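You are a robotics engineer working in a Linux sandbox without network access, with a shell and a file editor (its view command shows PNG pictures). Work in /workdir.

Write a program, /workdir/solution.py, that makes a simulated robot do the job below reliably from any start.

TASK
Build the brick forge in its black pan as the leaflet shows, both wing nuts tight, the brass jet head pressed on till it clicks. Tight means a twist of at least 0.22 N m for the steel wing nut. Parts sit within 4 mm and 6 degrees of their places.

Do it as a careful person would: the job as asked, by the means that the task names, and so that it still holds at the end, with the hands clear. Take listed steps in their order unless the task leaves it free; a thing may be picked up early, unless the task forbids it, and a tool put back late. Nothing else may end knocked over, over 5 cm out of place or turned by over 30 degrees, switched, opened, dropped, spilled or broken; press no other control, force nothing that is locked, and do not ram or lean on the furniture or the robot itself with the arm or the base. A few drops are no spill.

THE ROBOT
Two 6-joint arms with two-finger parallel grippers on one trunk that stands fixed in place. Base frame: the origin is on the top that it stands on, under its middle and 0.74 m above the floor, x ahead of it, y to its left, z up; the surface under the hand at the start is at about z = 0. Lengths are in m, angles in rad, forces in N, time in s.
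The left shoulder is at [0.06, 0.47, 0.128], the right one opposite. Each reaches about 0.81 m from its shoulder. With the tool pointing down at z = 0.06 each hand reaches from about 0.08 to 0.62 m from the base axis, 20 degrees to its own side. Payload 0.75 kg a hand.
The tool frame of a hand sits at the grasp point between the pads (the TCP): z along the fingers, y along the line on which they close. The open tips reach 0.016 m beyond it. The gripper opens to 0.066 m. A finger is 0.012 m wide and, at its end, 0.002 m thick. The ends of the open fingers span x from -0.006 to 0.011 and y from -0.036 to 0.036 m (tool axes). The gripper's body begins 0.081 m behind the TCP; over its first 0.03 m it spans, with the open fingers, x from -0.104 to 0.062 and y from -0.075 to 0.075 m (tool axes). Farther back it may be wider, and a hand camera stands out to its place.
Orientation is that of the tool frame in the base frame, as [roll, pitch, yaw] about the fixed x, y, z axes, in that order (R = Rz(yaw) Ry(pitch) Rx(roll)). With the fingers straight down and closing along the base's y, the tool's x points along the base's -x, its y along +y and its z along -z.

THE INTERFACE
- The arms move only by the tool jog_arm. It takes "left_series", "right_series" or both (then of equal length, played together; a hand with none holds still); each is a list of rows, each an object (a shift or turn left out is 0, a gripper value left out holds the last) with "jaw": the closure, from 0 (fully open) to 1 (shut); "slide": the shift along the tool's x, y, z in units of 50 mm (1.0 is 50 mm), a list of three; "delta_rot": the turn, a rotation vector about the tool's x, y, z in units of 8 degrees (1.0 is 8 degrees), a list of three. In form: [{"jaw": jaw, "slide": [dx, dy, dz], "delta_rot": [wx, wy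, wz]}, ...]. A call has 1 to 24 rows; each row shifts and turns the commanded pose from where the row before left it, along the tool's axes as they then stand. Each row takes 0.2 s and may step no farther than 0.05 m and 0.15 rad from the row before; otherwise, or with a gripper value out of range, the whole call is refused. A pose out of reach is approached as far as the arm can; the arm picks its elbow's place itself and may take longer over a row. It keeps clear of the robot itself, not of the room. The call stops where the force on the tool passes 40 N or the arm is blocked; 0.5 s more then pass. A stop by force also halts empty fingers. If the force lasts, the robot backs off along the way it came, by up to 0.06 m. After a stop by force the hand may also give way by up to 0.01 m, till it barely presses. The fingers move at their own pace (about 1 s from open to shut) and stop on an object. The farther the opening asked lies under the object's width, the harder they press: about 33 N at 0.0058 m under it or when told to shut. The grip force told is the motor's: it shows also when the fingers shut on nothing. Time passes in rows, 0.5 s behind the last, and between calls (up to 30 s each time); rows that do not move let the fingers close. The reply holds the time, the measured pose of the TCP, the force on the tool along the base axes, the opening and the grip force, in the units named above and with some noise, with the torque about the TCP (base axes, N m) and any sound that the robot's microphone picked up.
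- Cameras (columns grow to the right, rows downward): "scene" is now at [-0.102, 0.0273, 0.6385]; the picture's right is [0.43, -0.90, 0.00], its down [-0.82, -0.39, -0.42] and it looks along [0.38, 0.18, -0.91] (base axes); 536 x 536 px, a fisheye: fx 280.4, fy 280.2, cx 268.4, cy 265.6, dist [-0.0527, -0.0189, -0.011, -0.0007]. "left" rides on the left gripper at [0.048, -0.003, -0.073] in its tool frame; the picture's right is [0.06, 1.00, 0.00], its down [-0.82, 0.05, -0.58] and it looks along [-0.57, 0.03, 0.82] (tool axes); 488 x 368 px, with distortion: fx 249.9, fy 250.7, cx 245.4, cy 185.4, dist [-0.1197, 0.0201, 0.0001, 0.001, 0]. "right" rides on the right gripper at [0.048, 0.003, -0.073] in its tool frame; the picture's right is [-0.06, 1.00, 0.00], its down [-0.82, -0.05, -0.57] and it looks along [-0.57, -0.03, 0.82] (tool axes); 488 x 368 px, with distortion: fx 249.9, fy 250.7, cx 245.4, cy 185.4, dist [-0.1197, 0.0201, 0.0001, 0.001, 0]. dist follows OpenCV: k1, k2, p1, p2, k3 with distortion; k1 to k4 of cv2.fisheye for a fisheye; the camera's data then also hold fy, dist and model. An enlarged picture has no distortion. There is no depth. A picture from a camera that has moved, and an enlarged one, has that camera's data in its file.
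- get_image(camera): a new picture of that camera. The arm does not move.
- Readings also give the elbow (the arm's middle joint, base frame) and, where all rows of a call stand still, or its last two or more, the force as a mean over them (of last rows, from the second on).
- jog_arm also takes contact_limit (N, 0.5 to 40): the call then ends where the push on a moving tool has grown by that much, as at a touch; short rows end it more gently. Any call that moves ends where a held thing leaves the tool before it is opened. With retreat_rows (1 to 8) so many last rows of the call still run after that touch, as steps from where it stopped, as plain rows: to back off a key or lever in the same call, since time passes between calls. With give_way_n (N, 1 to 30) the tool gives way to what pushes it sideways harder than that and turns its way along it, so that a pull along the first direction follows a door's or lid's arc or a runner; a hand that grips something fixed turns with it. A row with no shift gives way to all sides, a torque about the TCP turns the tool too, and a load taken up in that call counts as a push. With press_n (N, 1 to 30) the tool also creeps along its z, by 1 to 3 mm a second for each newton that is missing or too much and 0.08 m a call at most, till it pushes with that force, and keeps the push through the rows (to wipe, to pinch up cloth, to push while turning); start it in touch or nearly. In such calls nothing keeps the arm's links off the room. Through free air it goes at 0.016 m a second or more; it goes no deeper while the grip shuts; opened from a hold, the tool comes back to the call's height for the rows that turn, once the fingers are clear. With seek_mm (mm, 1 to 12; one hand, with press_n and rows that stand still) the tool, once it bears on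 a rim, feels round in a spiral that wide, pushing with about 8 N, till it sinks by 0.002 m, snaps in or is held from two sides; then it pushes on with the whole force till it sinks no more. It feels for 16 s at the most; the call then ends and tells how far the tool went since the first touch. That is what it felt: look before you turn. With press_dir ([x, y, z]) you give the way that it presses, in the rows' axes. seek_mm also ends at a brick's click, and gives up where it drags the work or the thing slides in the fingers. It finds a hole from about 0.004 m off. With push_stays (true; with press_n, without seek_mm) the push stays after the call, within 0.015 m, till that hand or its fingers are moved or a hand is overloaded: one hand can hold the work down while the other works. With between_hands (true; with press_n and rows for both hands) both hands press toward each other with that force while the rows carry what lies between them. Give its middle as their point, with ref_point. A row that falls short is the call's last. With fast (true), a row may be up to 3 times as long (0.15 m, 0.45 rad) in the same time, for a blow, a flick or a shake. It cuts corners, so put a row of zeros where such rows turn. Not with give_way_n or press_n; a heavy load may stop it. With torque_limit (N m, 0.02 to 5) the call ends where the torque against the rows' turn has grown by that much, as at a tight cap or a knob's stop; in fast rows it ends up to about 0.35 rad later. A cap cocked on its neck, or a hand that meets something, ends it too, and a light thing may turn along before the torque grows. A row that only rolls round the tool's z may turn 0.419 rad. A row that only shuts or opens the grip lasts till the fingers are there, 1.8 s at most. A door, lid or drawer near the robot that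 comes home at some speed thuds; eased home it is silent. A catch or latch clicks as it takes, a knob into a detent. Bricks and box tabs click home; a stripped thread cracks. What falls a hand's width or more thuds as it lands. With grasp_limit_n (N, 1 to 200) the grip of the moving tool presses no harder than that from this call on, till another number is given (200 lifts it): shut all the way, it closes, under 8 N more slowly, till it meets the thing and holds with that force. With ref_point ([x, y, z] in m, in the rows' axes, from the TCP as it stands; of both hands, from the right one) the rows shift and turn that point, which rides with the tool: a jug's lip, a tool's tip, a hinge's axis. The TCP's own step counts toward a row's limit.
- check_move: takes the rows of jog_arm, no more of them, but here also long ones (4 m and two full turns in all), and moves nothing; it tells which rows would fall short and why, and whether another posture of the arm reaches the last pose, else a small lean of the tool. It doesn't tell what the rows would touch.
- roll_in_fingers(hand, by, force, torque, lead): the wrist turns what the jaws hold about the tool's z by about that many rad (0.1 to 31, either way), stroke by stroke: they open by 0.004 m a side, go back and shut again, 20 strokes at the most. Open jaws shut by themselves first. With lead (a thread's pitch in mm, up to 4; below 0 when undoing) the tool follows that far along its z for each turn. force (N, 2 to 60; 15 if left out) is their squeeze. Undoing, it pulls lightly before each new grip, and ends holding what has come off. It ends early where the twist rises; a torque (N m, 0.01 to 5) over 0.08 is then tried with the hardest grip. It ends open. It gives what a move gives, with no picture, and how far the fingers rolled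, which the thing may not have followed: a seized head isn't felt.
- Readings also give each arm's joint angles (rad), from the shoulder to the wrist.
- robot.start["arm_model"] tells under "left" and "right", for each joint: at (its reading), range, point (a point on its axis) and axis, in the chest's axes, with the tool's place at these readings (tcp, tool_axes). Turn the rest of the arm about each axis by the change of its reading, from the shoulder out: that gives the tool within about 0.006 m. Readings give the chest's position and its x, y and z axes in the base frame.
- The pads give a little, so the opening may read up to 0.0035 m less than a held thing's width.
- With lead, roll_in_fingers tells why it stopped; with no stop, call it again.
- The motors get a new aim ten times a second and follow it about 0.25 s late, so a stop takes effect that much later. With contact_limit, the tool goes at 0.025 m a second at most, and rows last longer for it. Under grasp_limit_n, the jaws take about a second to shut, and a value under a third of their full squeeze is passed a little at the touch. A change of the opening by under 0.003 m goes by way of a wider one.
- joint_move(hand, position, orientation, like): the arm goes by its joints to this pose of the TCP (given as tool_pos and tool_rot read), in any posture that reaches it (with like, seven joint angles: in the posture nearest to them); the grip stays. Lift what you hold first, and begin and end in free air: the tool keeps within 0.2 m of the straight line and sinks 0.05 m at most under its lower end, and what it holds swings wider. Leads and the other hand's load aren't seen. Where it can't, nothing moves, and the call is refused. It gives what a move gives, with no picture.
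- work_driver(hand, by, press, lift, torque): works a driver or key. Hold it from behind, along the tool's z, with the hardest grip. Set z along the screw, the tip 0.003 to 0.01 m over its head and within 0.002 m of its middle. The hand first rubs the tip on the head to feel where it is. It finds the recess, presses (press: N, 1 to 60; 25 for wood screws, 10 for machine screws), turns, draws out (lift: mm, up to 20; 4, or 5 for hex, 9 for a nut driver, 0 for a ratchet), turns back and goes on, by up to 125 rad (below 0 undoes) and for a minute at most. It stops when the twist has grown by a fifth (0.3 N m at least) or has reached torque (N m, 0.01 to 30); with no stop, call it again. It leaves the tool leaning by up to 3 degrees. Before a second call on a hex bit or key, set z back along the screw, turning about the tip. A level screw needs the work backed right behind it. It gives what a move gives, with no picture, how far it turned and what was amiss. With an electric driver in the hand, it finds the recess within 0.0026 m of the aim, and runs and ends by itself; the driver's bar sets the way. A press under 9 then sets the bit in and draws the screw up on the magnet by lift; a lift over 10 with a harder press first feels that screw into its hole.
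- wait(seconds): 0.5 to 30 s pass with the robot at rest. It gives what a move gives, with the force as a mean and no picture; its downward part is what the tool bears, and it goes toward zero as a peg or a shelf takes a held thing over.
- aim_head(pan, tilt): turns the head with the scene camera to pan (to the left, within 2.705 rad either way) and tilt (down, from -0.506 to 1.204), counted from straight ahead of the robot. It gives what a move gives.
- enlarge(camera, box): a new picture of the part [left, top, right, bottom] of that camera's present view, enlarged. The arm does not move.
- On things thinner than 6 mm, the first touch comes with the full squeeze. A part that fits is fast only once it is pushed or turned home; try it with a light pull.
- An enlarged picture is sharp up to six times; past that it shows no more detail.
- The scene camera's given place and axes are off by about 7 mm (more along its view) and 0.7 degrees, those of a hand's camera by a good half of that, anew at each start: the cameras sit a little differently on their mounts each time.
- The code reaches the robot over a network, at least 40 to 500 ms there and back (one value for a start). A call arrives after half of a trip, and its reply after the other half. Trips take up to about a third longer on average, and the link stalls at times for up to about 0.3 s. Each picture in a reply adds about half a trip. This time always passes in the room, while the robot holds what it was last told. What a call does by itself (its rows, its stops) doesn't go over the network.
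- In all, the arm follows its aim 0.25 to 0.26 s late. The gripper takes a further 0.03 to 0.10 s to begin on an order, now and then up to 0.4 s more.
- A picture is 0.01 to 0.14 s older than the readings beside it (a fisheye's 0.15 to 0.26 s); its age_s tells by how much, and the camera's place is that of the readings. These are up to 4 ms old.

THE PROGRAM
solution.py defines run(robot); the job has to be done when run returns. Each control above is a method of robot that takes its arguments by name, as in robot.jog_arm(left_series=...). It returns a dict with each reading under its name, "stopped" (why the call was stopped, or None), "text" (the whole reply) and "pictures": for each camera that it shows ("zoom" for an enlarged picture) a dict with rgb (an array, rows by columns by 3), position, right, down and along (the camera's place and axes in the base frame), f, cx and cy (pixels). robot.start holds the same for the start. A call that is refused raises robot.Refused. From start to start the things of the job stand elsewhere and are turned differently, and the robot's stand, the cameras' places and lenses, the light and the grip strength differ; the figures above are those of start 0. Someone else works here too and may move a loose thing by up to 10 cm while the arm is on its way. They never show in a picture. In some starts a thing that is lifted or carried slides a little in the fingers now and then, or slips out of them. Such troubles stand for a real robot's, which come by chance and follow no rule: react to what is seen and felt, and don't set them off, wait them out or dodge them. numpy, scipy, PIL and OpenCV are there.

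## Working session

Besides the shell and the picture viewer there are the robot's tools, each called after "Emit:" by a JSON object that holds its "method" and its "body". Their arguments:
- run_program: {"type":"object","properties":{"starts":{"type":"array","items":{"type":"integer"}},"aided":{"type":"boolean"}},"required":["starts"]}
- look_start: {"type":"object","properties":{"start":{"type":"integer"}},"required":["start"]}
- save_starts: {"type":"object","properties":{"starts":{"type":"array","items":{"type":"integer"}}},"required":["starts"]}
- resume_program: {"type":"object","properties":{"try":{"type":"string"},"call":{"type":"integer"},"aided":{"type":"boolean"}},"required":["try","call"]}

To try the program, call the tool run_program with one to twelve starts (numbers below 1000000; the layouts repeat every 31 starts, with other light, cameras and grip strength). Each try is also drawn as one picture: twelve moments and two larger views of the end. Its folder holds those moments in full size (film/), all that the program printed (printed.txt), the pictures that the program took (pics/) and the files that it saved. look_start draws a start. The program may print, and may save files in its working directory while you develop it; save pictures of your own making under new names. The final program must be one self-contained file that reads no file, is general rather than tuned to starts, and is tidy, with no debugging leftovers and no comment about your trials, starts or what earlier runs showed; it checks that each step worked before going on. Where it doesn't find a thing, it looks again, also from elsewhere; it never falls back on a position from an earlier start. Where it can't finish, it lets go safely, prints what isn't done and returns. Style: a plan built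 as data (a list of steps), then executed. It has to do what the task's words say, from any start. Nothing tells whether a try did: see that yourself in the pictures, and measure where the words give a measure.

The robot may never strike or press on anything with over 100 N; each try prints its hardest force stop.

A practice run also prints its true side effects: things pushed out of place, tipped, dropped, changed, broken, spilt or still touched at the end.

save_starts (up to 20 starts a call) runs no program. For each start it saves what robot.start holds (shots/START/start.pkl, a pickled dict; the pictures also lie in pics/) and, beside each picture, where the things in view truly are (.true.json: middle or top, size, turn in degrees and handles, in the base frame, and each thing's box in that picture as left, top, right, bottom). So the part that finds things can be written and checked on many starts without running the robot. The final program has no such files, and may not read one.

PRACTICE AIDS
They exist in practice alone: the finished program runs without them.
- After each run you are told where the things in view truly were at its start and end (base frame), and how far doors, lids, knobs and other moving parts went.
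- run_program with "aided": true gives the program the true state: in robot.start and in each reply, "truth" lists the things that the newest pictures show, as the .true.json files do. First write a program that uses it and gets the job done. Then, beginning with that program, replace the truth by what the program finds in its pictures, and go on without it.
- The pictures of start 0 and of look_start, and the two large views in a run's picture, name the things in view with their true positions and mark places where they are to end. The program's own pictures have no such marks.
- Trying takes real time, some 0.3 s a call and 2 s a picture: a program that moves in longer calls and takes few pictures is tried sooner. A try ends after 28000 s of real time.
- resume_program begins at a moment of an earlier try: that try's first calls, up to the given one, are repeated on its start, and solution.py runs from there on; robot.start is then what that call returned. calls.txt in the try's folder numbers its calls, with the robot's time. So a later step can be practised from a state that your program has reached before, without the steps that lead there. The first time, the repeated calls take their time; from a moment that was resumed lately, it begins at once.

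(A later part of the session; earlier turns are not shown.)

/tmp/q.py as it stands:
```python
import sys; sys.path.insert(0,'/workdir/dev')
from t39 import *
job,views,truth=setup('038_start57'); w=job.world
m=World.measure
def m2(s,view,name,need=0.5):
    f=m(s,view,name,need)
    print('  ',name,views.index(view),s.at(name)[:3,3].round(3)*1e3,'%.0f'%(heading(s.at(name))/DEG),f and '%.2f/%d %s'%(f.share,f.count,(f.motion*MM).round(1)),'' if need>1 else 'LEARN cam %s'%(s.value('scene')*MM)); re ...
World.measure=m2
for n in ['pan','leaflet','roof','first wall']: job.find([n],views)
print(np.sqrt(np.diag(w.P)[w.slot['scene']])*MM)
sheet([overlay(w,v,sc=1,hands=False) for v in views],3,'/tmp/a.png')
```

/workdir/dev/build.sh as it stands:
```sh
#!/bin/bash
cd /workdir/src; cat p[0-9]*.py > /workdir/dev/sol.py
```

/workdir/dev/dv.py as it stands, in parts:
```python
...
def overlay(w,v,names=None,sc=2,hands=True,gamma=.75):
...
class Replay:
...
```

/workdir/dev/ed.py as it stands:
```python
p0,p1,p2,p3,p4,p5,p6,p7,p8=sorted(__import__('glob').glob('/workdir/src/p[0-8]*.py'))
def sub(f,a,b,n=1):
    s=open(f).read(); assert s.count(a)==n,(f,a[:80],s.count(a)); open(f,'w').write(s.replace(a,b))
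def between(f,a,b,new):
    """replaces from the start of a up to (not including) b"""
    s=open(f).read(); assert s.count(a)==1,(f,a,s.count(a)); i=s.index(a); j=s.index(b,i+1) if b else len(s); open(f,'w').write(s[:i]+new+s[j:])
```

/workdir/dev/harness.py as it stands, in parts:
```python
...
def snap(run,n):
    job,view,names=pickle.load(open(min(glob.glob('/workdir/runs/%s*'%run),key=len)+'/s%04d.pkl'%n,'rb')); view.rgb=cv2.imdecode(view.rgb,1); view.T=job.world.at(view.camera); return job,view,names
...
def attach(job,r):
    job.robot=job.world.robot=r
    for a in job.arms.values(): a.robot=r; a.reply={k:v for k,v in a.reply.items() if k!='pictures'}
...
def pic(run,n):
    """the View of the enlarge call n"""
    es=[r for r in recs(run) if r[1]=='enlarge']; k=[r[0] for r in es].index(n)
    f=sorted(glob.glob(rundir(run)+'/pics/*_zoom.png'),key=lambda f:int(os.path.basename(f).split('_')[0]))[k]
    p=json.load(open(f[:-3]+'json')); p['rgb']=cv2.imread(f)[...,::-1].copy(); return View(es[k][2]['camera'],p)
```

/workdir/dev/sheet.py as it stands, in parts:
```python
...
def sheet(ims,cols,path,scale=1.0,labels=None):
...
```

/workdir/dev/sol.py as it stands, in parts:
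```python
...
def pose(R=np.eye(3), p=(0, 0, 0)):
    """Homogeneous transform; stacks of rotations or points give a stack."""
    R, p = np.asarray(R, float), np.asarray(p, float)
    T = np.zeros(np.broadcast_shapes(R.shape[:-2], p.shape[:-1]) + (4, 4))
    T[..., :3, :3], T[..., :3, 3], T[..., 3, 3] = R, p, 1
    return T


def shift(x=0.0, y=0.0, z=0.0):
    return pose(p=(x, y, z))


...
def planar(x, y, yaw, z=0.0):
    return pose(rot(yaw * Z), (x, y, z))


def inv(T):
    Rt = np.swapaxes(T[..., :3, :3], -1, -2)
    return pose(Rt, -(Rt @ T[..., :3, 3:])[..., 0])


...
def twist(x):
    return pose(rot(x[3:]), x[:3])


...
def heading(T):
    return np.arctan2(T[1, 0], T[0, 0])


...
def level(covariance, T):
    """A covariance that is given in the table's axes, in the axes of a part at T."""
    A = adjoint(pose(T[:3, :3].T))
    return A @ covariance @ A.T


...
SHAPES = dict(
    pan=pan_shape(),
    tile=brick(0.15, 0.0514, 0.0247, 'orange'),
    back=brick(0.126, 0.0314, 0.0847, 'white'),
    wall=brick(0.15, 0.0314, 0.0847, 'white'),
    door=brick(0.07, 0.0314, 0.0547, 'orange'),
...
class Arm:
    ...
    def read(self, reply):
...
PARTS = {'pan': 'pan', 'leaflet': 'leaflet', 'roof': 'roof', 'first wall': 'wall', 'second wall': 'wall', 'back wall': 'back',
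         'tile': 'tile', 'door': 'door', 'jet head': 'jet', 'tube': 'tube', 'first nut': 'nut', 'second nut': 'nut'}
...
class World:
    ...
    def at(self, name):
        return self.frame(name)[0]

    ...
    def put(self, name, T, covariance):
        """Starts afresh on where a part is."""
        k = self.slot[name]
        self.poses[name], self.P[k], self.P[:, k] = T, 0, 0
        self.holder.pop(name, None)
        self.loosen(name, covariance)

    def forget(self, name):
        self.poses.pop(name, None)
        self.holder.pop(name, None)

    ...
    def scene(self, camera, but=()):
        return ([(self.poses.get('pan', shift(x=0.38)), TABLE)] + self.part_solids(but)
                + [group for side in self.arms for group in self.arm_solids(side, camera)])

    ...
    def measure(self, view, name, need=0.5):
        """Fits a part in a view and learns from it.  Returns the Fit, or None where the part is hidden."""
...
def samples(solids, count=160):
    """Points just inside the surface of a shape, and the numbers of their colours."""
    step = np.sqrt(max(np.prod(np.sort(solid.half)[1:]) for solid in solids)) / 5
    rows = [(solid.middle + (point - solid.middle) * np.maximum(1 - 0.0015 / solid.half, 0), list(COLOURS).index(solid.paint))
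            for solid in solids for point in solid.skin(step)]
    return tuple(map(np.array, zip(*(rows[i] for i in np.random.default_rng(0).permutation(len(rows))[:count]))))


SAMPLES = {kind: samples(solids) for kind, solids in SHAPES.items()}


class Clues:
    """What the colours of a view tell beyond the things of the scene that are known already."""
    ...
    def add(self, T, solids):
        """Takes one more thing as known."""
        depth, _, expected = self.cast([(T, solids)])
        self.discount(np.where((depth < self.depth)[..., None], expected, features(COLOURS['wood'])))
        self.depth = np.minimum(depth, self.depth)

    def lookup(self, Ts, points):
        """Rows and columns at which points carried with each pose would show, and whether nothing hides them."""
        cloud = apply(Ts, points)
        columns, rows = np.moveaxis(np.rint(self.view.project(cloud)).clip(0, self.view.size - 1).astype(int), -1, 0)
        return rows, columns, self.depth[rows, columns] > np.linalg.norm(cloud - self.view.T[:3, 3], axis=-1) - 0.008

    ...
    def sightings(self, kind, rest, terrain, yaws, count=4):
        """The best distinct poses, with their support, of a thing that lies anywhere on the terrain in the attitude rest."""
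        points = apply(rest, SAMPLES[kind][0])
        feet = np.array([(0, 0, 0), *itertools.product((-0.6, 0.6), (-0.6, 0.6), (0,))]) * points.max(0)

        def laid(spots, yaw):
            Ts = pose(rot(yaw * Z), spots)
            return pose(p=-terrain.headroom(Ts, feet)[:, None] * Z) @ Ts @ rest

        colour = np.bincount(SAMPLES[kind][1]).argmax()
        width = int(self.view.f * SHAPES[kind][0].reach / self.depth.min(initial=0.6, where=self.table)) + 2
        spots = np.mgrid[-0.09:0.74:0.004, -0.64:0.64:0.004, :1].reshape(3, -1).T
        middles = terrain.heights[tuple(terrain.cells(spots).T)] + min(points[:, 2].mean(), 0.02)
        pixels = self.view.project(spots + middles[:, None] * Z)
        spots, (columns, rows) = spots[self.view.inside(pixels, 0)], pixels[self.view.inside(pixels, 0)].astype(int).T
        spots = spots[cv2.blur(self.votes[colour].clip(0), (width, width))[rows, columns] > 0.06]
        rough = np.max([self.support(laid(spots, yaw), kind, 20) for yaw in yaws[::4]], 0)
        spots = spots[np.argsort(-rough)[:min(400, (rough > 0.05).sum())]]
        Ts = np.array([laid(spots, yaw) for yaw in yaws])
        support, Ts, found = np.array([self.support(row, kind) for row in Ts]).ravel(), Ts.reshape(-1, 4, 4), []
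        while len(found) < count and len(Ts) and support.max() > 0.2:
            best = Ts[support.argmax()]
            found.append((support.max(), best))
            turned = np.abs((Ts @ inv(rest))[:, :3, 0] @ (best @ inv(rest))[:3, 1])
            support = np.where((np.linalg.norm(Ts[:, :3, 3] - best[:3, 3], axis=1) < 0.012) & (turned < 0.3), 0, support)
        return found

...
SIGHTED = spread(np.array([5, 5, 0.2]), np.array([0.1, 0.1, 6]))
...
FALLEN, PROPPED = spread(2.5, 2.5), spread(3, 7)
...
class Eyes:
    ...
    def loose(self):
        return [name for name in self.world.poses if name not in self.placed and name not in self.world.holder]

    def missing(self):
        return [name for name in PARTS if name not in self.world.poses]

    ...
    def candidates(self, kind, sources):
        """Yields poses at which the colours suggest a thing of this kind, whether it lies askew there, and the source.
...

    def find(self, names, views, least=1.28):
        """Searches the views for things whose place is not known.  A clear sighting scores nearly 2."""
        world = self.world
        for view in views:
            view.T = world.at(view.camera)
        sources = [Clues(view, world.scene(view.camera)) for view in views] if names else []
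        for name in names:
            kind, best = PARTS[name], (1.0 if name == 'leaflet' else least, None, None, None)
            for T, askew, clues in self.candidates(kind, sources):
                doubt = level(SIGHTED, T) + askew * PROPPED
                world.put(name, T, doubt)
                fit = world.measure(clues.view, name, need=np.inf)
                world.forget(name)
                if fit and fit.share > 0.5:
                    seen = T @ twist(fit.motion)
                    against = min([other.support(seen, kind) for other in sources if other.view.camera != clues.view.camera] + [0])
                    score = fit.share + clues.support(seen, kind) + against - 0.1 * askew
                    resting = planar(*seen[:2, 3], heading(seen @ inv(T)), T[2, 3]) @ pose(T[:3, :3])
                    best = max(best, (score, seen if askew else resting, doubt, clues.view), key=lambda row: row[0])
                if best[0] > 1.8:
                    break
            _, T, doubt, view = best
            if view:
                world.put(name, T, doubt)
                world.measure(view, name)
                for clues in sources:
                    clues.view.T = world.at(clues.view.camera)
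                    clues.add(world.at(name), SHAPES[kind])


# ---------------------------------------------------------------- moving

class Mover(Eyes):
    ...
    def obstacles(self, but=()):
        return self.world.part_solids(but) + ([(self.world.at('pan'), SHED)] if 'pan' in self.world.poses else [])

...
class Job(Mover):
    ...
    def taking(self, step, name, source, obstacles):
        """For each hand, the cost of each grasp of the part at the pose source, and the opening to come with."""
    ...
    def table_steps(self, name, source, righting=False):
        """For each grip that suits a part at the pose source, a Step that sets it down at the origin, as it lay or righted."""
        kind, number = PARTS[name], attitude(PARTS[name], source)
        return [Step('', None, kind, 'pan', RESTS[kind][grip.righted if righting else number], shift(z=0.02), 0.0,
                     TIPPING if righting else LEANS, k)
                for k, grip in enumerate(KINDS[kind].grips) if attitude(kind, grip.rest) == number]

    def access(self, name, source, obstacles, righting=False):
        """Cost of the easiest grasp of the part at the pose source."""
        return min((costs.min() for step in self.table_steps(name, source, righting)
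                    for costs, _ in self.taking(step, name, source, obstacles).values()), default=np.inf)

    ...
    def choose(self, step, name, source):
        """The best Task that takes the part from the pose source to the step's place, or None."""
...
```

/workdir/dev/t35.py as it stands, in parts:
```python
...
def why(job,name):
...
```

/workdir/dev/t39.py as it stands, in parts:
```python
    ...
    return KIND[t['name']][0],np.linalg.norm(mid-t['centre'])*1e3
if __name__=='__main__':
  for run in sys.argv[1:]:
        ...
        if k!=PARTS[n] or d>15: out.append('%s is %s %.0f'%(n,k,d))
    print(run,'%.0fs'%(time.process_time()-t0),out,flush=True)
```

```bash
cd /workdir/dev; export OMP_NUM_THREADS=1 OPENBLAS_NUM_THREADS=1; sed -i "s/for n in \['pan','leaflet','roof','first wall'\]: job.find(\[n\],views)/World.measure=m\nfor n in ['pan','leaflet','roof']: job.find([n],views)\nWorld.measure=m2\nfor n in ['tube','first nut']: job.find([n],views)/" /tmp/q.py; cat >> /tmp/q.py <<'E'
w.put('tube',planar(.201,-.138,0),SIGHTED); w.put('first nut',planar(.248,.292,49*DEG),SIGHTED)
o=overlay(w,views[1],sc=3,hands=False); cv2.imwrite('/tmp/a.png',o[800:1608,:1608,::-1])
E
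python /tmp/q.py
```

```text
   tube 0 [366. 152.   0.] 0 0.11/68 [ 2.8 -8.3 -0.3  0.  -0.  -0.1] 
   tube 0 [378. 156.   0.] 0 0.10/66 [ -8.  -12.4  -0.8  -0.1   0.    0.4] 
   tube 0 [414. 168.   0.] 0 0.08/68 [ -1.4 -10.5  -0.6  -0.   -0.   -0.1] 
   tube 0 [414. 180.   0.] 0 0.04/69 [-6.5 -0.8 -0.4 -0.   0.   0. ] 
   tube 1 [406. 192.   0.] 0 0.06/74 [-3.   3.8  0.1 -0.   0.  -0.1] 
   tube 1 [410. 164.   0.] 0 0.10/77 [ 0.  -8.6 -0.2 -0.   0.  -0.2] 
   tube 1 [410. 176.   0.] 0 0.05/78 [-2.1  0.4 -0.1 -0.   0.  -0. ] 
   tube 1 [374. 168.   0.] 0 0.08/75 [-11.9   0.9  -0.3  -0.    0.    0.1] 
   tube 0 [336. 180.  14.] 0 0.10/70 [  0.6  -3.6 -17.    3.9   0.1  -0.1] 
   tube 0 [409. 204.  14.] 0 0.10/64 [-0.5  3.6  6.   1.1 -0.   0. ] 
   tube 0 [340. 168.  14.] 0 0.12/68 [  0.5  -3.2 -16.8   3.2   0.1  -0.1] 
   tube 0 [389. 212.  14.] 0 0.11/68 [-1.   7.  14.5  1.9 -0.   0.1] 
   tube 1 [393. 244.  14.] 0 0.10/75 [-0.  -1.3  5.8  0.3 -0.   0. ] 
   tube 1 [389. 184.  14.] 0 0.15/73 [  1.   -9.8 -10.7  -2.5   0.   -0.1] 
   tube 1 [401. 216.  14.] 0 0.09/71 [-0.  -0.6  3.9 -0.3 -0.   0. ] 
   tube 1 [385. 216.  14.] 0 0.05/76 [  0.9  -4.  -14.6  -2.5   0.1  -0.1] 
   first nut 2 [ 234. -152.    0.] 128 0.21/56 [ 7.2 -1.8  0.1 -0.  -0.  -2.2] 
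   first nut 4 [ 234. -152.    0.] 128 0.27/55 [-1.8 -2.9  0.   0.  -0.  -4.4] 
   first nut 5 [ 234. -152.    0.] 128 0.30/54 [-5.7 -8.  -0.1 -0.   0.  -2.6] 
   first nut 5 [ 230. -152.    0.] 150 0.40/57 [ 4.3  6.8  0.1  0.  -0.  -0.8] 
   first nut 2 [ 230. -152.    0.] 150 0.29/63 [ 4.   5.8  0.1  0.  -0.   7. ] 
   first nut 4 [ 230. -152.    0.] 150 0.34/56 [ 5.1  6.   0.1  0.  -0.  -2.7] 
   first nut 4 [ 230. -148.    0.] 172 0.29/57 [ 5.1  7.   0.2  0.  -0.   5.1] 
   first nut 5 [ 230. -152.    0.] 172 0.42/54 [ 5.5  3.3  0.1  0.  -0.   3.2] 
   first nut 4 [ 235. -137.    8.] -20 0.37/46 [-1.1 -0.3 -0.3 -0.3  1.2 -0. ] 
   first nut 2 [ 235. -137.    8.] -20 0.38/48 [-1.  -0.3 -0.7 -0.4  1.5  0. ] 
   first nut 3 [406. 193.   8.] 110 0.11/39 [-3.3 -0.6  8.5  1.1 -3.9  0. ] 
   first nut 4 [402. 207.   8.] 100 0.20/41 [ 0.4 -0.3 -8.2 -0.4  1.7 -0. ] 
   first nut 4 [416. 249.   8.] -120 0.40/45 [-6.5 -1.2  9.6 -0.2  0.5 -0. ] 
   first nut 5 [ 233. -136.    8.] -10 0.48/45 [-0.5 -0.1 -0.2  0.5 -1.6 -0. ] 
   first nut 4 [ 231. -136.    8.] -0 0.41/45 [ 0.1 -0.  -1.   2.3 -8.1 -0. ] 
   first nut 0 [413. 212.   8.] -160 0.16/45 [ 5.7  1.1 -4.  -0.3  1.2  0. ] 
   first nut 5 [ 231. -162.    9.] 150 0.43/43 [ 5.9 -1.5 -9.   1.2  4.2  0. ] 
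   first nut 0 [409. 211.   9.] 180 0.31/38 [23.1 -6.6 12.9  0.4  1.3  0.1] 
   first nut 0 [413. 212.   9.] -160 0.18/42 [13.3 -4.7  1.9  1.9  6.3  0.1] 
   first nut 4 [432. 177.   9.] -120 0.18/42 [-2.8  1.   0.5 -0.6 -2.1 -0. ] 
   first nut 2 [ 239. -166.    9.] 150 0.35/46 [ 1.2 -0.3 -1.4 -0.1 -0.2 -0. ] 
   first nut 0 [402. 203.   9.] 100 0.18/48 [ 1.8 -0.8 -8.   0.1  0.1 -0. ] 
   first nut 0 [409. 193.   9.] 160 0.18/38 [-9.4  3.8 11.1 -1.1 -3.4 -0. ] 
   first nut 4 [412. 173.   9.] 130 0.19/44 [ 4.6 -1.8 -7.3  0.6  1.9 -0. ] 
   first nut 1 [426. 214.  15.] -100 0.17/52 [-2.5 -0.2 -0.8  0.  -2.9  1.7] 
   first nut 1 [430. 202.  15.] -70 0.10/48 [-3.7  5.   9.3 -0.1 -1.8  1.1] 
   first nut 1 [430. 199.  15.] -90 0.19/52 [-0.3  8.3 15.  -0.1 -2.5  1.6] 
   first nut 1 [434. 184.  15.] -80 0.24/50 [  7.3  -7.8 -13.9   0.1   0.3  -0.2] 
   first nut 3 [412. 254.  15.] -130 0.33/45 [-2.4  1.1  1.3 -0.  -0.1  0. ] 
   first nut 3 [417. 240.  15.] -110 0.23/46 [-15.9   6.6   7.5  -0.1  -9.4   5.5] 
   first nut 3 [426. 222.  15.] -70 0.22/37 [-2.4  9.9 18.9 -0.1  0.2 -0. ] 
   first nut 3 [421. 236.  15.] -50 0.35/47 [-19.2   5.7   9.8  -0.1  -4.    2.4] 
[4.67 3.71 2.52 0.22 0.23 0.41]
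```

View /tmp/a.png

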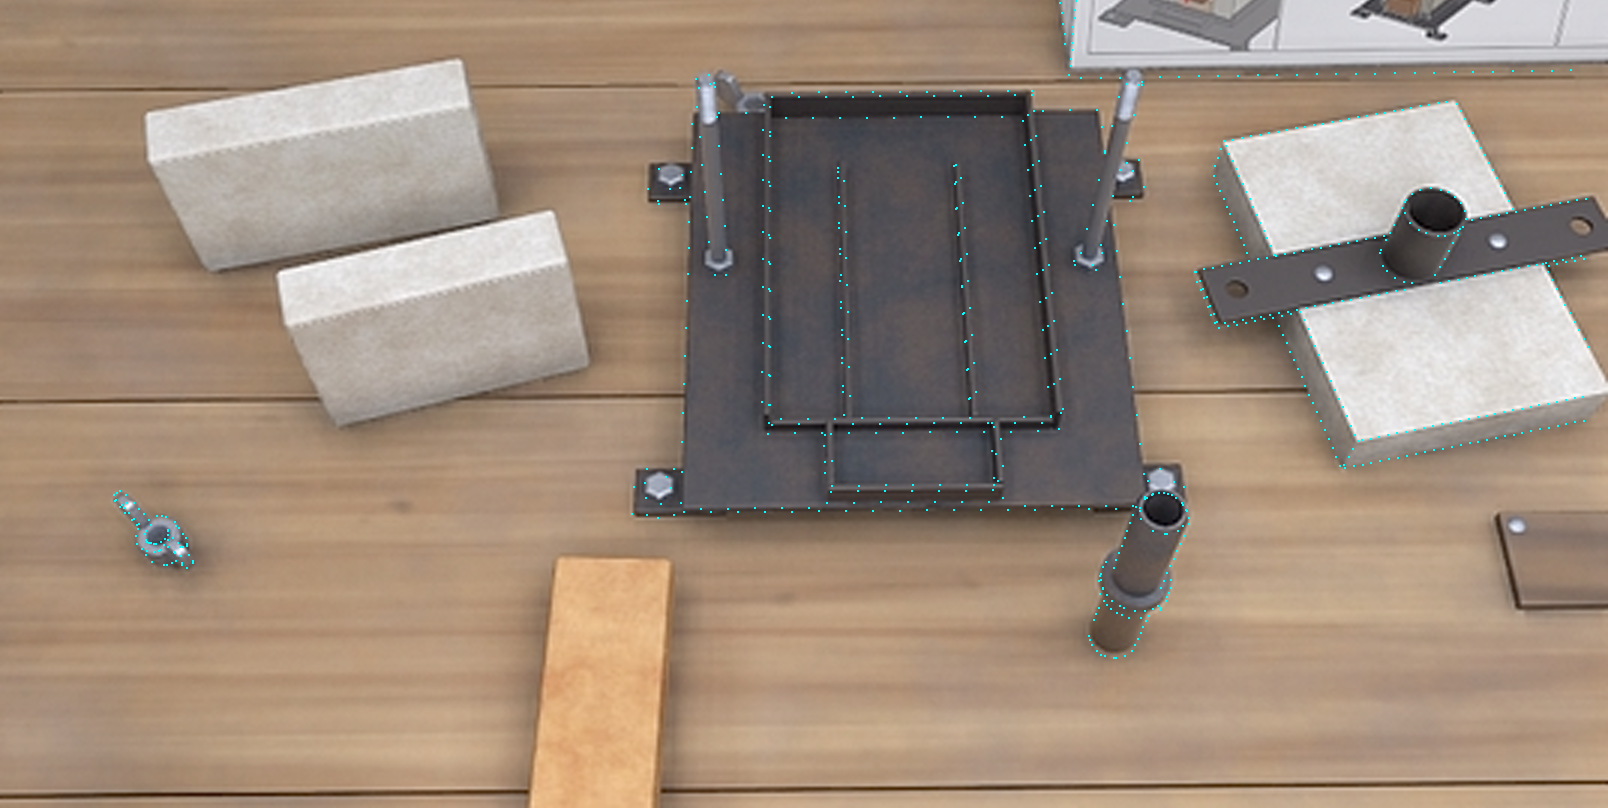

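```bash
cd /workdir/dev; cp -r ../src /tmp/src_038; cat > e5.py <<'E'
from ed import *
sub(p6,'''SAMPLES = {kind: samples(solids) for kind, solids in SHAPES.items()}
''','''def halo(points):
    """The corners and the middles of the edges of a box just around the points."""
    shares = np.array([u for u in itertools.product((0, 0.5, 1), repeat=3) if u.count(0.5) < 2])
    return points.min(0) - 0.007 + shares * (np.ptp(points, axis=0) + 0.014)


SAMPLES = {kind: samples(solids) for kind, solids in SHAPES.items()}
''')
between(p6,"        colour = np.bincount(SAMPLES","        width =",'''        def promise(Ts, count=None):
            """Support, less a toll for the same colour all around, as in the midst of something bigger."""
            rows, columns, _ = self.lookup(Ts, around)
            support = self.support(Ts, kind, count)
            return np.where(support > (0.05 if count else 0.2), support + 1 - (self.votes[colour, rows, columns] > 0).mean(-1), 0)

        colour, around = np.bincount(SAMPLES[kind][1]).argmax(), halo(SAMPLES[kind][0])
''')
between(p6,"        rough = np.max(",None,'''        rough = np.max([promise(laid(spots, yaw), 20) for yaw in yaws[::3]], 0)
        spots = spots[np.argsort(-rough)[:min(400, np.count_nonzero(rough))]]
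        Ts = np.array([laid(spots, yaw) for yaw in yaws])
        scores, Ts, found = np.ravel([promise(row) for row in Ts]), Ts.reshape(-1, 4, 4), []
        while len(found) < count and scores.any():
            best = Ts[scores.argmax()]
            found.append((scores.max(), best))
            turned = np.abs((Ts @ inv(rest))[:, :3, 0] @ (best @ inv(rest))[:3, 1])
            scores[(np.linalg.norm(Ts[:, :3, 3] - best[:3, 3], axis=1) < 0.012) & (turned < 0.3)] = 0
        return found


''')
sub(p6,"with their support, of a thing","with their promise, of a thing")
between(p7,"    def find(self, names, views","# ---------------------------------------------------------------- moving",'''    def judge(self, name, T, doubt, clues, sources):
        """How well a thing near T suits the source clues (nearly 2 for a clear sighting), and its pose as seen there."""
        self.world.put(name, T, doubt)
        fit = self.world.measure(clues.view, name, need=np.inf)
        self.world.forget(name)
        if not fit or fit.share < 0.5:
            return 0, T
        seen = T @ twist(fit.motion)
        against = min([other.support(seen, PARTS[name]) for other in sources if other.view.camera != clues.view.camera] + [0])
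        return fit.share + clues.support(seen, PARTS[name]) + against, seen

    def sight(self, name, sources, least):
        """Takes the best sighting of a thing that no missing look-alike suits better.  Tells whether there is one."""
        world, kind, best = self.world, PARTS[name], None
        rivals = [other for other in self.missing() if {PARTS[other], kind} == {'wall', 'back'}][:1]
        for T, askew, clues in self.candidates(kind, sources):
            doubt = level(SIGHTED, T) + askew * PROPPED
            score, seen = self.judge(name, T, doubt, clues, sources)
            if not askew:
                seen = planar(*seen[:2, 3], heading(seen @ inv(T)), T[2, 3]) @ pose(T[:3, :3])
            if score - 0.1 * askew > least and all(self.judge(other, seen @ shift(x), doubt, clues, sources)[0] < score
                                                   for other in rivals for x in (-0.012, 0.012)):
                least, best = score - 0.1 * askew, (seen, doubt, clues.view)
            if least > 1.8:
                break
        if best:
            world.put(name, *best[:2])
            world.measure(best[2], name)
            for clues in sources:
                clues.view.T = world.at(clues.view.camera)
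                clues.add(world.at(name), SHAPES[kind])
        return bool(best)

    def find(self, names, views, least=1.28):
        """Searches the views for things whose place is not known.  What is found may make others easier to see."""
        for view in views:
            view.T = self.world.at(view.camera)
        sources = [Clues(view, self.world.scene(view.camera)) for view in views] if names else []
        queue, unseen = list(names), []
        while queue:
            name = queue.pop(0)
            if self.sight(name, sources, 1.0 if name == 'leaflet' else least):
                queue, unseen = queue + unseen, []
            else:
                unseen.append(name)


''')
E
python e5.py; bash build.sh; export OMP_NUM_THREADS=1 OPENBLAS_NUM_THREADS=1; (python t39.py 038_start57 038_start51 038_start52 038_start53 > /tmp/o1 2>&1 &  python t39.py 038_start54 038_start55 038_start56 038_start58 > /tmp/o2 2>&1; wait; cat /tmp/o1 /tmp/o2)
```

```text
038_start57 69s ['second nut is nut 18']
038_start51 57s []
038_start52 61s []
038_start53 67s []
038_start54 55s []
038_start55 74s []
038_start56 54s []
038_start58 66s ['jet head is jet 15']
```

```bash
cd /workdir; tail -qn1 runs/038_*/printed.txt; cd dev; export OMP_NUM_THREADS=1 OPENBLAS_NUM_THREADS=1; python -m cProfile -s tottime t39.py 038_start51 | head -30
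```

```text
cpu 176 sim 455 calls 308 wall 05:27:02-05:50:17
cpu 235 sim 1157 calls 754 wall 05:27:47-06:11:35
cpu 251 sim 1163 calls 802 wall 05:27:50-06:12:15
cpu 217 sim 1130 calls 692 wall 05:27:24-06:08:52
cpu 265 sim 1288 calls 859 wall 05:27:21-06:15:24
cpu 329 sim 1370 calls 884 wall 05:27:02-06:19:59
cpu 198 sim 1213 calls 699 wall 05:27:52-06:10:49
cpu 488 sim 1560 calls 1130 wall 05:27:23-06:28:39
cpu 297 sim 1327 calls 851 wall 05:27:54-06:16:45
cpu 288 sim 1309 calls 839 wall 05:27:23-06:14:59
cpu 500 sim 1949 calls 1388 wall 05:27:02-06:44:52
cpu 429 sim 1930 calls 1006 wall 05:27:02-06:32:56
038_start51 63s []
         2652962 function calls (2638284 primitive calls) in 65.223 seconds

   Ordered by: internal time

   ncalls  tottime  percall  cumtime  percall filename:lineno(function)
    13949   12.629    0.001   12.731    0.001 sol.py:60(apply)
     5574    6.057    0.001   12.245    0.002 sol.py:329(project)
     4294    5.727    0.001   31.160    0.007 sol.py:1013(lookup)
    66683    5.342    0.000    5.342    0.000 {method 'reduce' of 'numpy.ufunc' objects}
      516    2.806    0.005    2.806    0.005 {GaussianBlur}
     2170    2.375    0.001   22.833    0.011 sol.py:1019(support)
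     8099    2.359    0.000    2.391    0.000 _methods.py:98(_clip)
     2016    1.782    0.001    1.782    0.001 {built-in method numpy._core._multiarray_umath.c_einsum}
     1008    1.685    0.002    1.685    0.002 {Sobel}
    13126    1.638    0.000    2.305    0.000 sol.py:140(hit)
     1764    1.513    0.001    1.513    0.001 {remap}
    12054    1.458    0.000    5.426    0.000 _linalg.py:2623(norm)
       84    1.309    0.016    2.978    0.035 sol.py:1002(discount)
       96    1.285    0.013    1.379    0.014 sol.py:958(colour_masks)
       63    1.276    0.020   10.389    0.165 sol.py:416(search)
    26423    1.111    0.000    1.111    0.000 {method 'astype' of 'numpy.ndarray' objects}
     2124    1.000    0.000   35.146    0.017 sol.py:1040(promise)
      274    0.773    0.003    3.669    0.013 sol.py:339(cast)
       78    0.749    0.010   40.698    0.522 sol.py:1031(sightings)
     2124    0.602    0.000    3.461    0.002 sol.py:1036(laid)
       72    0.555    0.008    3.888    0.054 sol.py:1007(add)
    22869    0.548    0.000    1.041    0.000 sol.py:35(pose)
      802    0.516    0.001    0.751    0.001 sol.py:114(features)
       12    0.430    0.036    2.008    0.167 sol.py:987(__init__)
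```

```bash
cd /workdir/dev; python - <<'E'
s=open('t39.py').read()
s=s.replace("if __name__=='__main__':","""best={}
judge=Job.judge
def judge2(s,name,*a):
    r=judge(s,name,*a)
    if name==cur[0]: best[name]=max(best.get(name,0),r[0])
    return r
Job.judge=judge2; sight=Job.sight; cur=[None]
def sight2(s,name,*a): cur[0]=name; best.pop(name,None); return sight(s,name,*a)
Job.sight=sight2
if __name__=='__main__':""")
s=s.replace("out,flush=True)","out,{n:round(float(v),2) for n,v in best.items() if v<1.62},flush=True)")
open('t39.py','w').write(s)
E
export OMP_NUM_THREADS=1 OPENBLAS_NUM_THREADS=1
nohup python t39.py 038_start57 038_start58 038_start59 038_start60 038_start61 038_start126 034_start20 034_start22 034_start24 034_start27 034_start28 032_start93 032_start95 032_start99 032_start100 032_start102 032_start105 032_start106 032_start107 032_start109 032_start110 032_start111 032_start112 > /tmp/o1 2>&1 &
grep -nE "PICK|PRINT|STEP" ../runs/038_start53/log.txt | tail -14 | cut -c1-200; cat t35.py; ls ../runs/038_start53/s06[4-9]*
```

```text
449:[477 815] STEP tighten the right wing nut
470:[527 892] STEP tighten the left wing nut
493:[608 1002] STEP tighten the right wing nut again
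511:[631 1039] STEP put the burner tube in
512:[631 1039] PICK tube right cost 2.2 lean 90 open 0.041 at [0.062, -0.224, 0.014] 30
544:[664 1091] PRINT put the burner tube in: no tube can be reached
548:[671 1106] PRINT put the burner tube in: no tube can be reached
549:[674 1109] PRINT put the burner tube in: no tube can be reached
550:[677 1113] PRINT put the burner tube in: no tube can be reached
551:[680 1116] PRINT put the burner tube in: no tube can be reached
552:[683 1120] PRINT put the burner tube in: no tube can be reached
553:[686 1123] PRINT put the burner tube in: no tube can be reached
554:[689 1127] PRINT put the burner tube in: no tube can be reached
555:[689 1127] PRINT Stopped: could not put the burner tube in.  Not done: put the burner tube in, press the jet head on, stand the door in its slot
from harness import *
def why(job,name):
    w=job.world; T=w.at(name); obs=job.obstacles([name]); P=inv(w.at('pan'))@T
    print(name,'in pan',(apply(P,SHAPES[PARTS[name]][0].middle)*1e3).round(),'tilt %.0f head %.0f'%(tilt(P)/DEG,heading(P)/DEG),'att',attitude(PARTS[name],T))
    for st in job.table_steps(name,T):
        tools=job.grasps(st)[0]
        if not len(tools): print('no tools'); continue
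        Ts=T@tools; op=KINDS[st.kind].grips[st.grip].width+.008
        f=clearance(Ts,finger_points(op),obs,.01)*1e3; p=(clearance(Ts,PALM_SKIN,obs,.016)-.006)*1e3; ok=over_table(Ts,op)
        for side in job.arms:
            r=within_reach(side,Ts)&ok
            print('  grip',st.grip,side,'reach',r.sum(),'of',len(r),'best gap',np.minimum(f,p)[r].max(initial=-99).round(1),'cost',job.taking(st,name,T,obs)[side][0].min().round(1))
if __name__=='__main__':
  for run,n,name in (('100',1050,'door'),('105',838,'door'),('112',631,'tube'),('105',475,'first nut'),('112',499,'second nut')):
    run='032_start'+run; ns=[int(f[-8:-4]) for f in sorted(glob.glob(rundir(run)+'/s0*.pkl')+glob.glob(rundir(run)+'/s1*.pkl'))]
    job=snap(run,min(ns,key=lambda k:abs(k-n)))[0]; print(run); why(job,name) if name in job.world.poses else print('missing')
../runs/038_start53/s0642.pkl
../runs/038_start53/s0645.pkl
../runs/038_start53/s0650.pkl
../runs/038_start53/s0656.pkl
../runs/038_start53/s0664.pkl
```

```bash
cd /workdir/dev; export OMP_NUM_THREADS=1 OPENBLAS_NUM_THREADS=1; cat > /tmp/q.py <<'E'
import sys; sys.path.insert(0,'/workdir/dev')
from t35 import *
job,_,_=snap('038_start53',664); attach(job,Replay(None)); w=job.world
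for n in job.loose(): print(n,w.at(n)[:3,3].round(3)*1e3,'%.0f'%(heading(w.at(n))/DEG), w.at(n)[:3,2].round(2))
why(job,'tube'); name='tube'; src=w.at(name); obs=job.obstacles([name]); step=next(s for s in PLAN if s.kind=='tube')
print('righting access',job.access(name,src,obs,True))
for st in job.table_steps(name,src,True):
    tk=job.taking(st,name,src,obs); print({s:c[0].round(1).tolist() for s,c in tk.items()})
    mids=[job.spots(name,st.place,np.array([0.2,0.2*p[1]]),16) for p in SHOULDERS.values()]
    for T in itertools.chain(*zip(*mids)):
        on=job.choose(step,name,T); t=job.choose(st._replace(place=inv(w.at('pan'))@T),name,src)
        print((T[:2,3]*1e3).round(),on and round(on.cost,1),t and round(t.cost,1))
E
python /tmp/q.py
```

```text
leaflet [ 600. -244.   -0.] 3 [ 0. -0.  1.]
door [ 168. -120.   -0.] 140 [ 0. -0.  1.]
jet head [ 347. -439.   -0.] 0 [ 0. -0.  1.]
tube [156. 149.  12.] 160 [ 0.08 -1.   -0.  ]
tube in pan [-225.   91.   11.] tilt 90 head 158 att 1
  grip 2 left reach 0 of 20 best gap -99.0 cost inf
  grip 2 right reach 0 of 20 best gap -99.0 cost inf
righting access inf
{'left': [inf, inf, inf, inf, inf, inf, inf, inf, inf, inf, inf, inf, inf, inf, inf, inf], 'right': [inf, inf, inf, inf, inf, inf, inf, inf, inf, inf, inf, inf, inf, inf, inf, inf]}
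[170.  90.] 0.6 None
[170. -30.] 0.6 None
[170.  90.] 0.6 None
[170. -30.] 0.6 None
[170.  90.] 0.6 None
[200. -60.] 0.6 None
[170.  90.] 0.6 None
[200. -60.] 0.6 None
[200. 180.] 0.6 None
[ 230. -210.] 0.6 None
[200. 180.] 0.6 None
[ 230. -210.] 0.6 None
[200. 180.] 0.6 None
[ 230. -210.] 0.6 None
[200. 180.] 0.6 None
[ 230. -210.] 0.6 None
[200.  90.] 0.6 None
[200. -60.] 0.6 None
[200.  90.] 0.6 None
[ 110. -180.] 0.6 None
[200.  90.] 0.6 None
[ 110. -180.] 0.6 None
[200.  90.] 0.6 None
[ 110. -180.] 0.6 None
[170.   0.] 0.6 None
[ 110. -180.] 0.6 None
[170.   0.] 0.6 None
[170.  30.] 0.6 None
[170.   0.] 0.6 None
[170.  30.] 0.6 None
[170.   0.] 0.6 None
[200. -60.] 0.6 None
```

```bash
cd /workdir; grep -h "TEXT" runs/038_*/log.txt | grep -iE "click|snap" | cut -c1-160 | sed 's/^\[[0-9 ]*\]//' | sort | uniq -c | sort -rn | head; n=$(grep -n "does not sit in the hand" runs/038_start60/log.txt | head -1 | cut -d: -f1); sed -n "$((n-22)),$((n+12))p" runs/038_start60/log.txt | cut -c1-260; grep -c "" /tmp/o1; grep -h "does not sit in the hand" runs/03[2-8]*/log.txt | cut -c1-150
```

```text
      9  TEXT heard: snap
[122 186] look scene | first wall 0.97/129 [1.0, -0.0, 0.3, -0.1, 0.0, -0.0]  TRUE d[1, 2, -1] tilt 0/0
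[124 188]   mv left 3 err [0.4, 0.6, -0.1, -0.2, -0.2, -0.1] F [-0.7, 1.6, 2.2] 
[125 188] look left | first wall 0.99/84   TRUE d[1, 2, -1] tilt 0/0
[126 190]   mv left 4 err [-0.9, -0.1, 1.0, -0.3, -0.1, -0.0] F [-0.8, -0.3, 2.4] 
[127 191]   mv left 1 err [-1.1, -0.1, 1.1, -0.1, 0.3, 0.1] F [1.6, 0.5, -1.4] 
[128 192]   mv left 1 err [-1.1, -0.1, 0.7, -0.1, 0.1, 0.1] F [0.5, 0.4, -1.1] 
[129 193]   mv left 1 err [-0.2, 0.1, -0.0, -0.0, 0.2, 0.3] F [1.8, 1.0, -1.6] 
[130 193] look left | first wall 0.99/88   TRUE d[1, 2, -1] tilt 0/0
[133 197]   mv left 4 err [-0.4, -0.5, 0.2, -0.1, 0.3, -0.5] F [0.8, -1.5, -5.9] 
[135 197] look left | back wall 0.78/19   TRUE d[6, 8, -1] tilt 0/1
[135 197] look scene  TRUE d[6, 8, -1] tilt 0/1
[135 197] look left | first wall 0.96/63 [-2.4, 0.2, 0.0, -0.1, -0.0, 0.3]  TRUE d[4, 2, -1] tilt 0/0
[135 197] look scene | first wall 0.98/128 [2.6, 0.8, 0.3, 0.4, -0.1, -0.0]  TRUE d[1, 3, -1] tilt 0/0
[136 201]   mv left 1 err [0.6, 0.9, -0.1, 0.1, 0.0, 0.1] F [0.2, -0.8, -6.5] 
[139 214]   mv left 56 err [1.8, -0.6, 1.4, 0.1, 0.1, 0.0] F [-3.3, 8.6, -5.3] 
[140 215]   mv left 4 err [0.5, 2.8, -1.0, -0.1, -0.3, -0.1] F [-0.1, -0.2, -1.2] 
[142 215] look left | pan 0.97/14   TRUE d[6, 8, -1] tilt 0/1
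[142 215] look scene | pan 0.68/159  | tile 0.89/40   TRUE d[6, 8, -1] tilt 0/1
[142 215] look left | first wall 0.31/67 [-6.6, 0.1, 3.4, -0.0, 5.0, -0.2]  TRUE d[8, 6, 0] tilt 1/0
[142 215] look scene | first wall 0.81/28 [2.3, -0.7, 1.7, -0.5, -1.2, -0.1]  TRUE d[6, 6, 2] tilt 1/2
[142 215] look scene | first wall 0.81/28 [2.3, -0.7, 1.7, -0.5, -1.2, -0.1]  TRUE d[6, 6, 2] tilt 1/2
[142 215] look left | first wall 0.33/121 [-5.7, 0.6, 1.0, 0.4, 6.4, -0.2]  TRUE d[6, 6, 2] tilt 1/2
[142 215] PRINT stand the right wall: the first wall does not sit in the hand as it did
[145 218] look left  TRUE d[-28, 5, 13] tilt 1/62
[145 218] look scene | first wall 0.80/38 [14.9, 1.0, -0.3, 0.3, -11.9, -2.4]  TRUE d[-32, 4, 18] tilt 1/73
[146 229]   mv left 2 err [-1.0, -1.1, -0.8, -0.1, 0.4, -0.1] F [0.6, -2.3, -5.0] 
[147 231] STOPPED stopped in row 11 (left hand): the arm was blocked; the commanded pose is now the measured one
[147 231]   mv left 41 err [-213.5, -93.4, 0.6, -43.2, -13.4, -104.0] F [-1.5, 7.7, -2.7] 
[147 231] PRINT stand the right wall: the left arm was stopped in row 11 (left hand): the arm was blocked; the commanded pose is now the measured one
[150 232] look left  TRUE d[-35, 21, 18] tilt 8/71
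[150 232] look scene | first wall 0.93/42 [10.4, 1.6, 5.4, 2.3, -4.8, 1.9]  TRUE d[-33, 21, 26] tilt 8/76
[152 242]   mv left 6 err [-0.8, 1.4, -0.3, -0.1, 0.1, -0.0] F [-2.6, 6.7, -5.6] 
[154 250]   mv left 32 err [-1.3, 0.9, 0.1, 0.1, 0.1, 0.0] F [-2.7, 5.7, -1.5] 
[155 250]   mv left 1 err [1.2, -2.5, 0.8, -0.3, 0.1, 0.2] F [0.1, -0.4, -1.4] 
[156 251]   mv left 2 err [2.0, -0.5, 0.4, 0.1, 0.2, 0.2] F [-2.6, 5.2, -1.5] 
1
[255 532] PRINT stand the right wall: the second wall does not sit in the hand as it did
[325 687] PRINT stand the right wall: the second wall does not sit in the hand as it did
[410 894] PRINT stand the right wall: the second wall does not sit in the hand as it did
[132 243] PRINT lay the hearth tile: the tile does not sit in the hand as it did
[173 314] PRINT lay the hearth tile: the tile does not sit in the hand as it did
[216 391] PRINT lay the hearth tile: the tile does not sit in the hand as it did
[142 215] PRINT stand the right wall: the first wall does not sit in the hand as it did
```

```bash
cd /workdir/dev; export OMP_NUM_THREADS=1 OPENBLAS_NUM_THREADS=1; cat > /tmp/q.py <<'E'
import sys; sys.path.insert(0,'/workdir/dev')
from t35 import *
run='038_start60'
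job,_,_=snap(run,135); w=job.world; held=w.poses['first wall'].copy()
job,_,_=snap(run,142); w=job.world; w.poses['first wall']=held
vs=[pic(run,141),pic(run,142)]
ims=[]
for v in vs:
    v.T=w.at(v.camera); ims.append(overlay(w,v,['first wall'],sc=2,hands=False)); ims.append(cv2.resize(v.rgb,None,fx=2,fy=2))
sheet(ims,2,'/tmp/a.png',.8)
E
python /tmp/q.py
```

```text
(no output)
```

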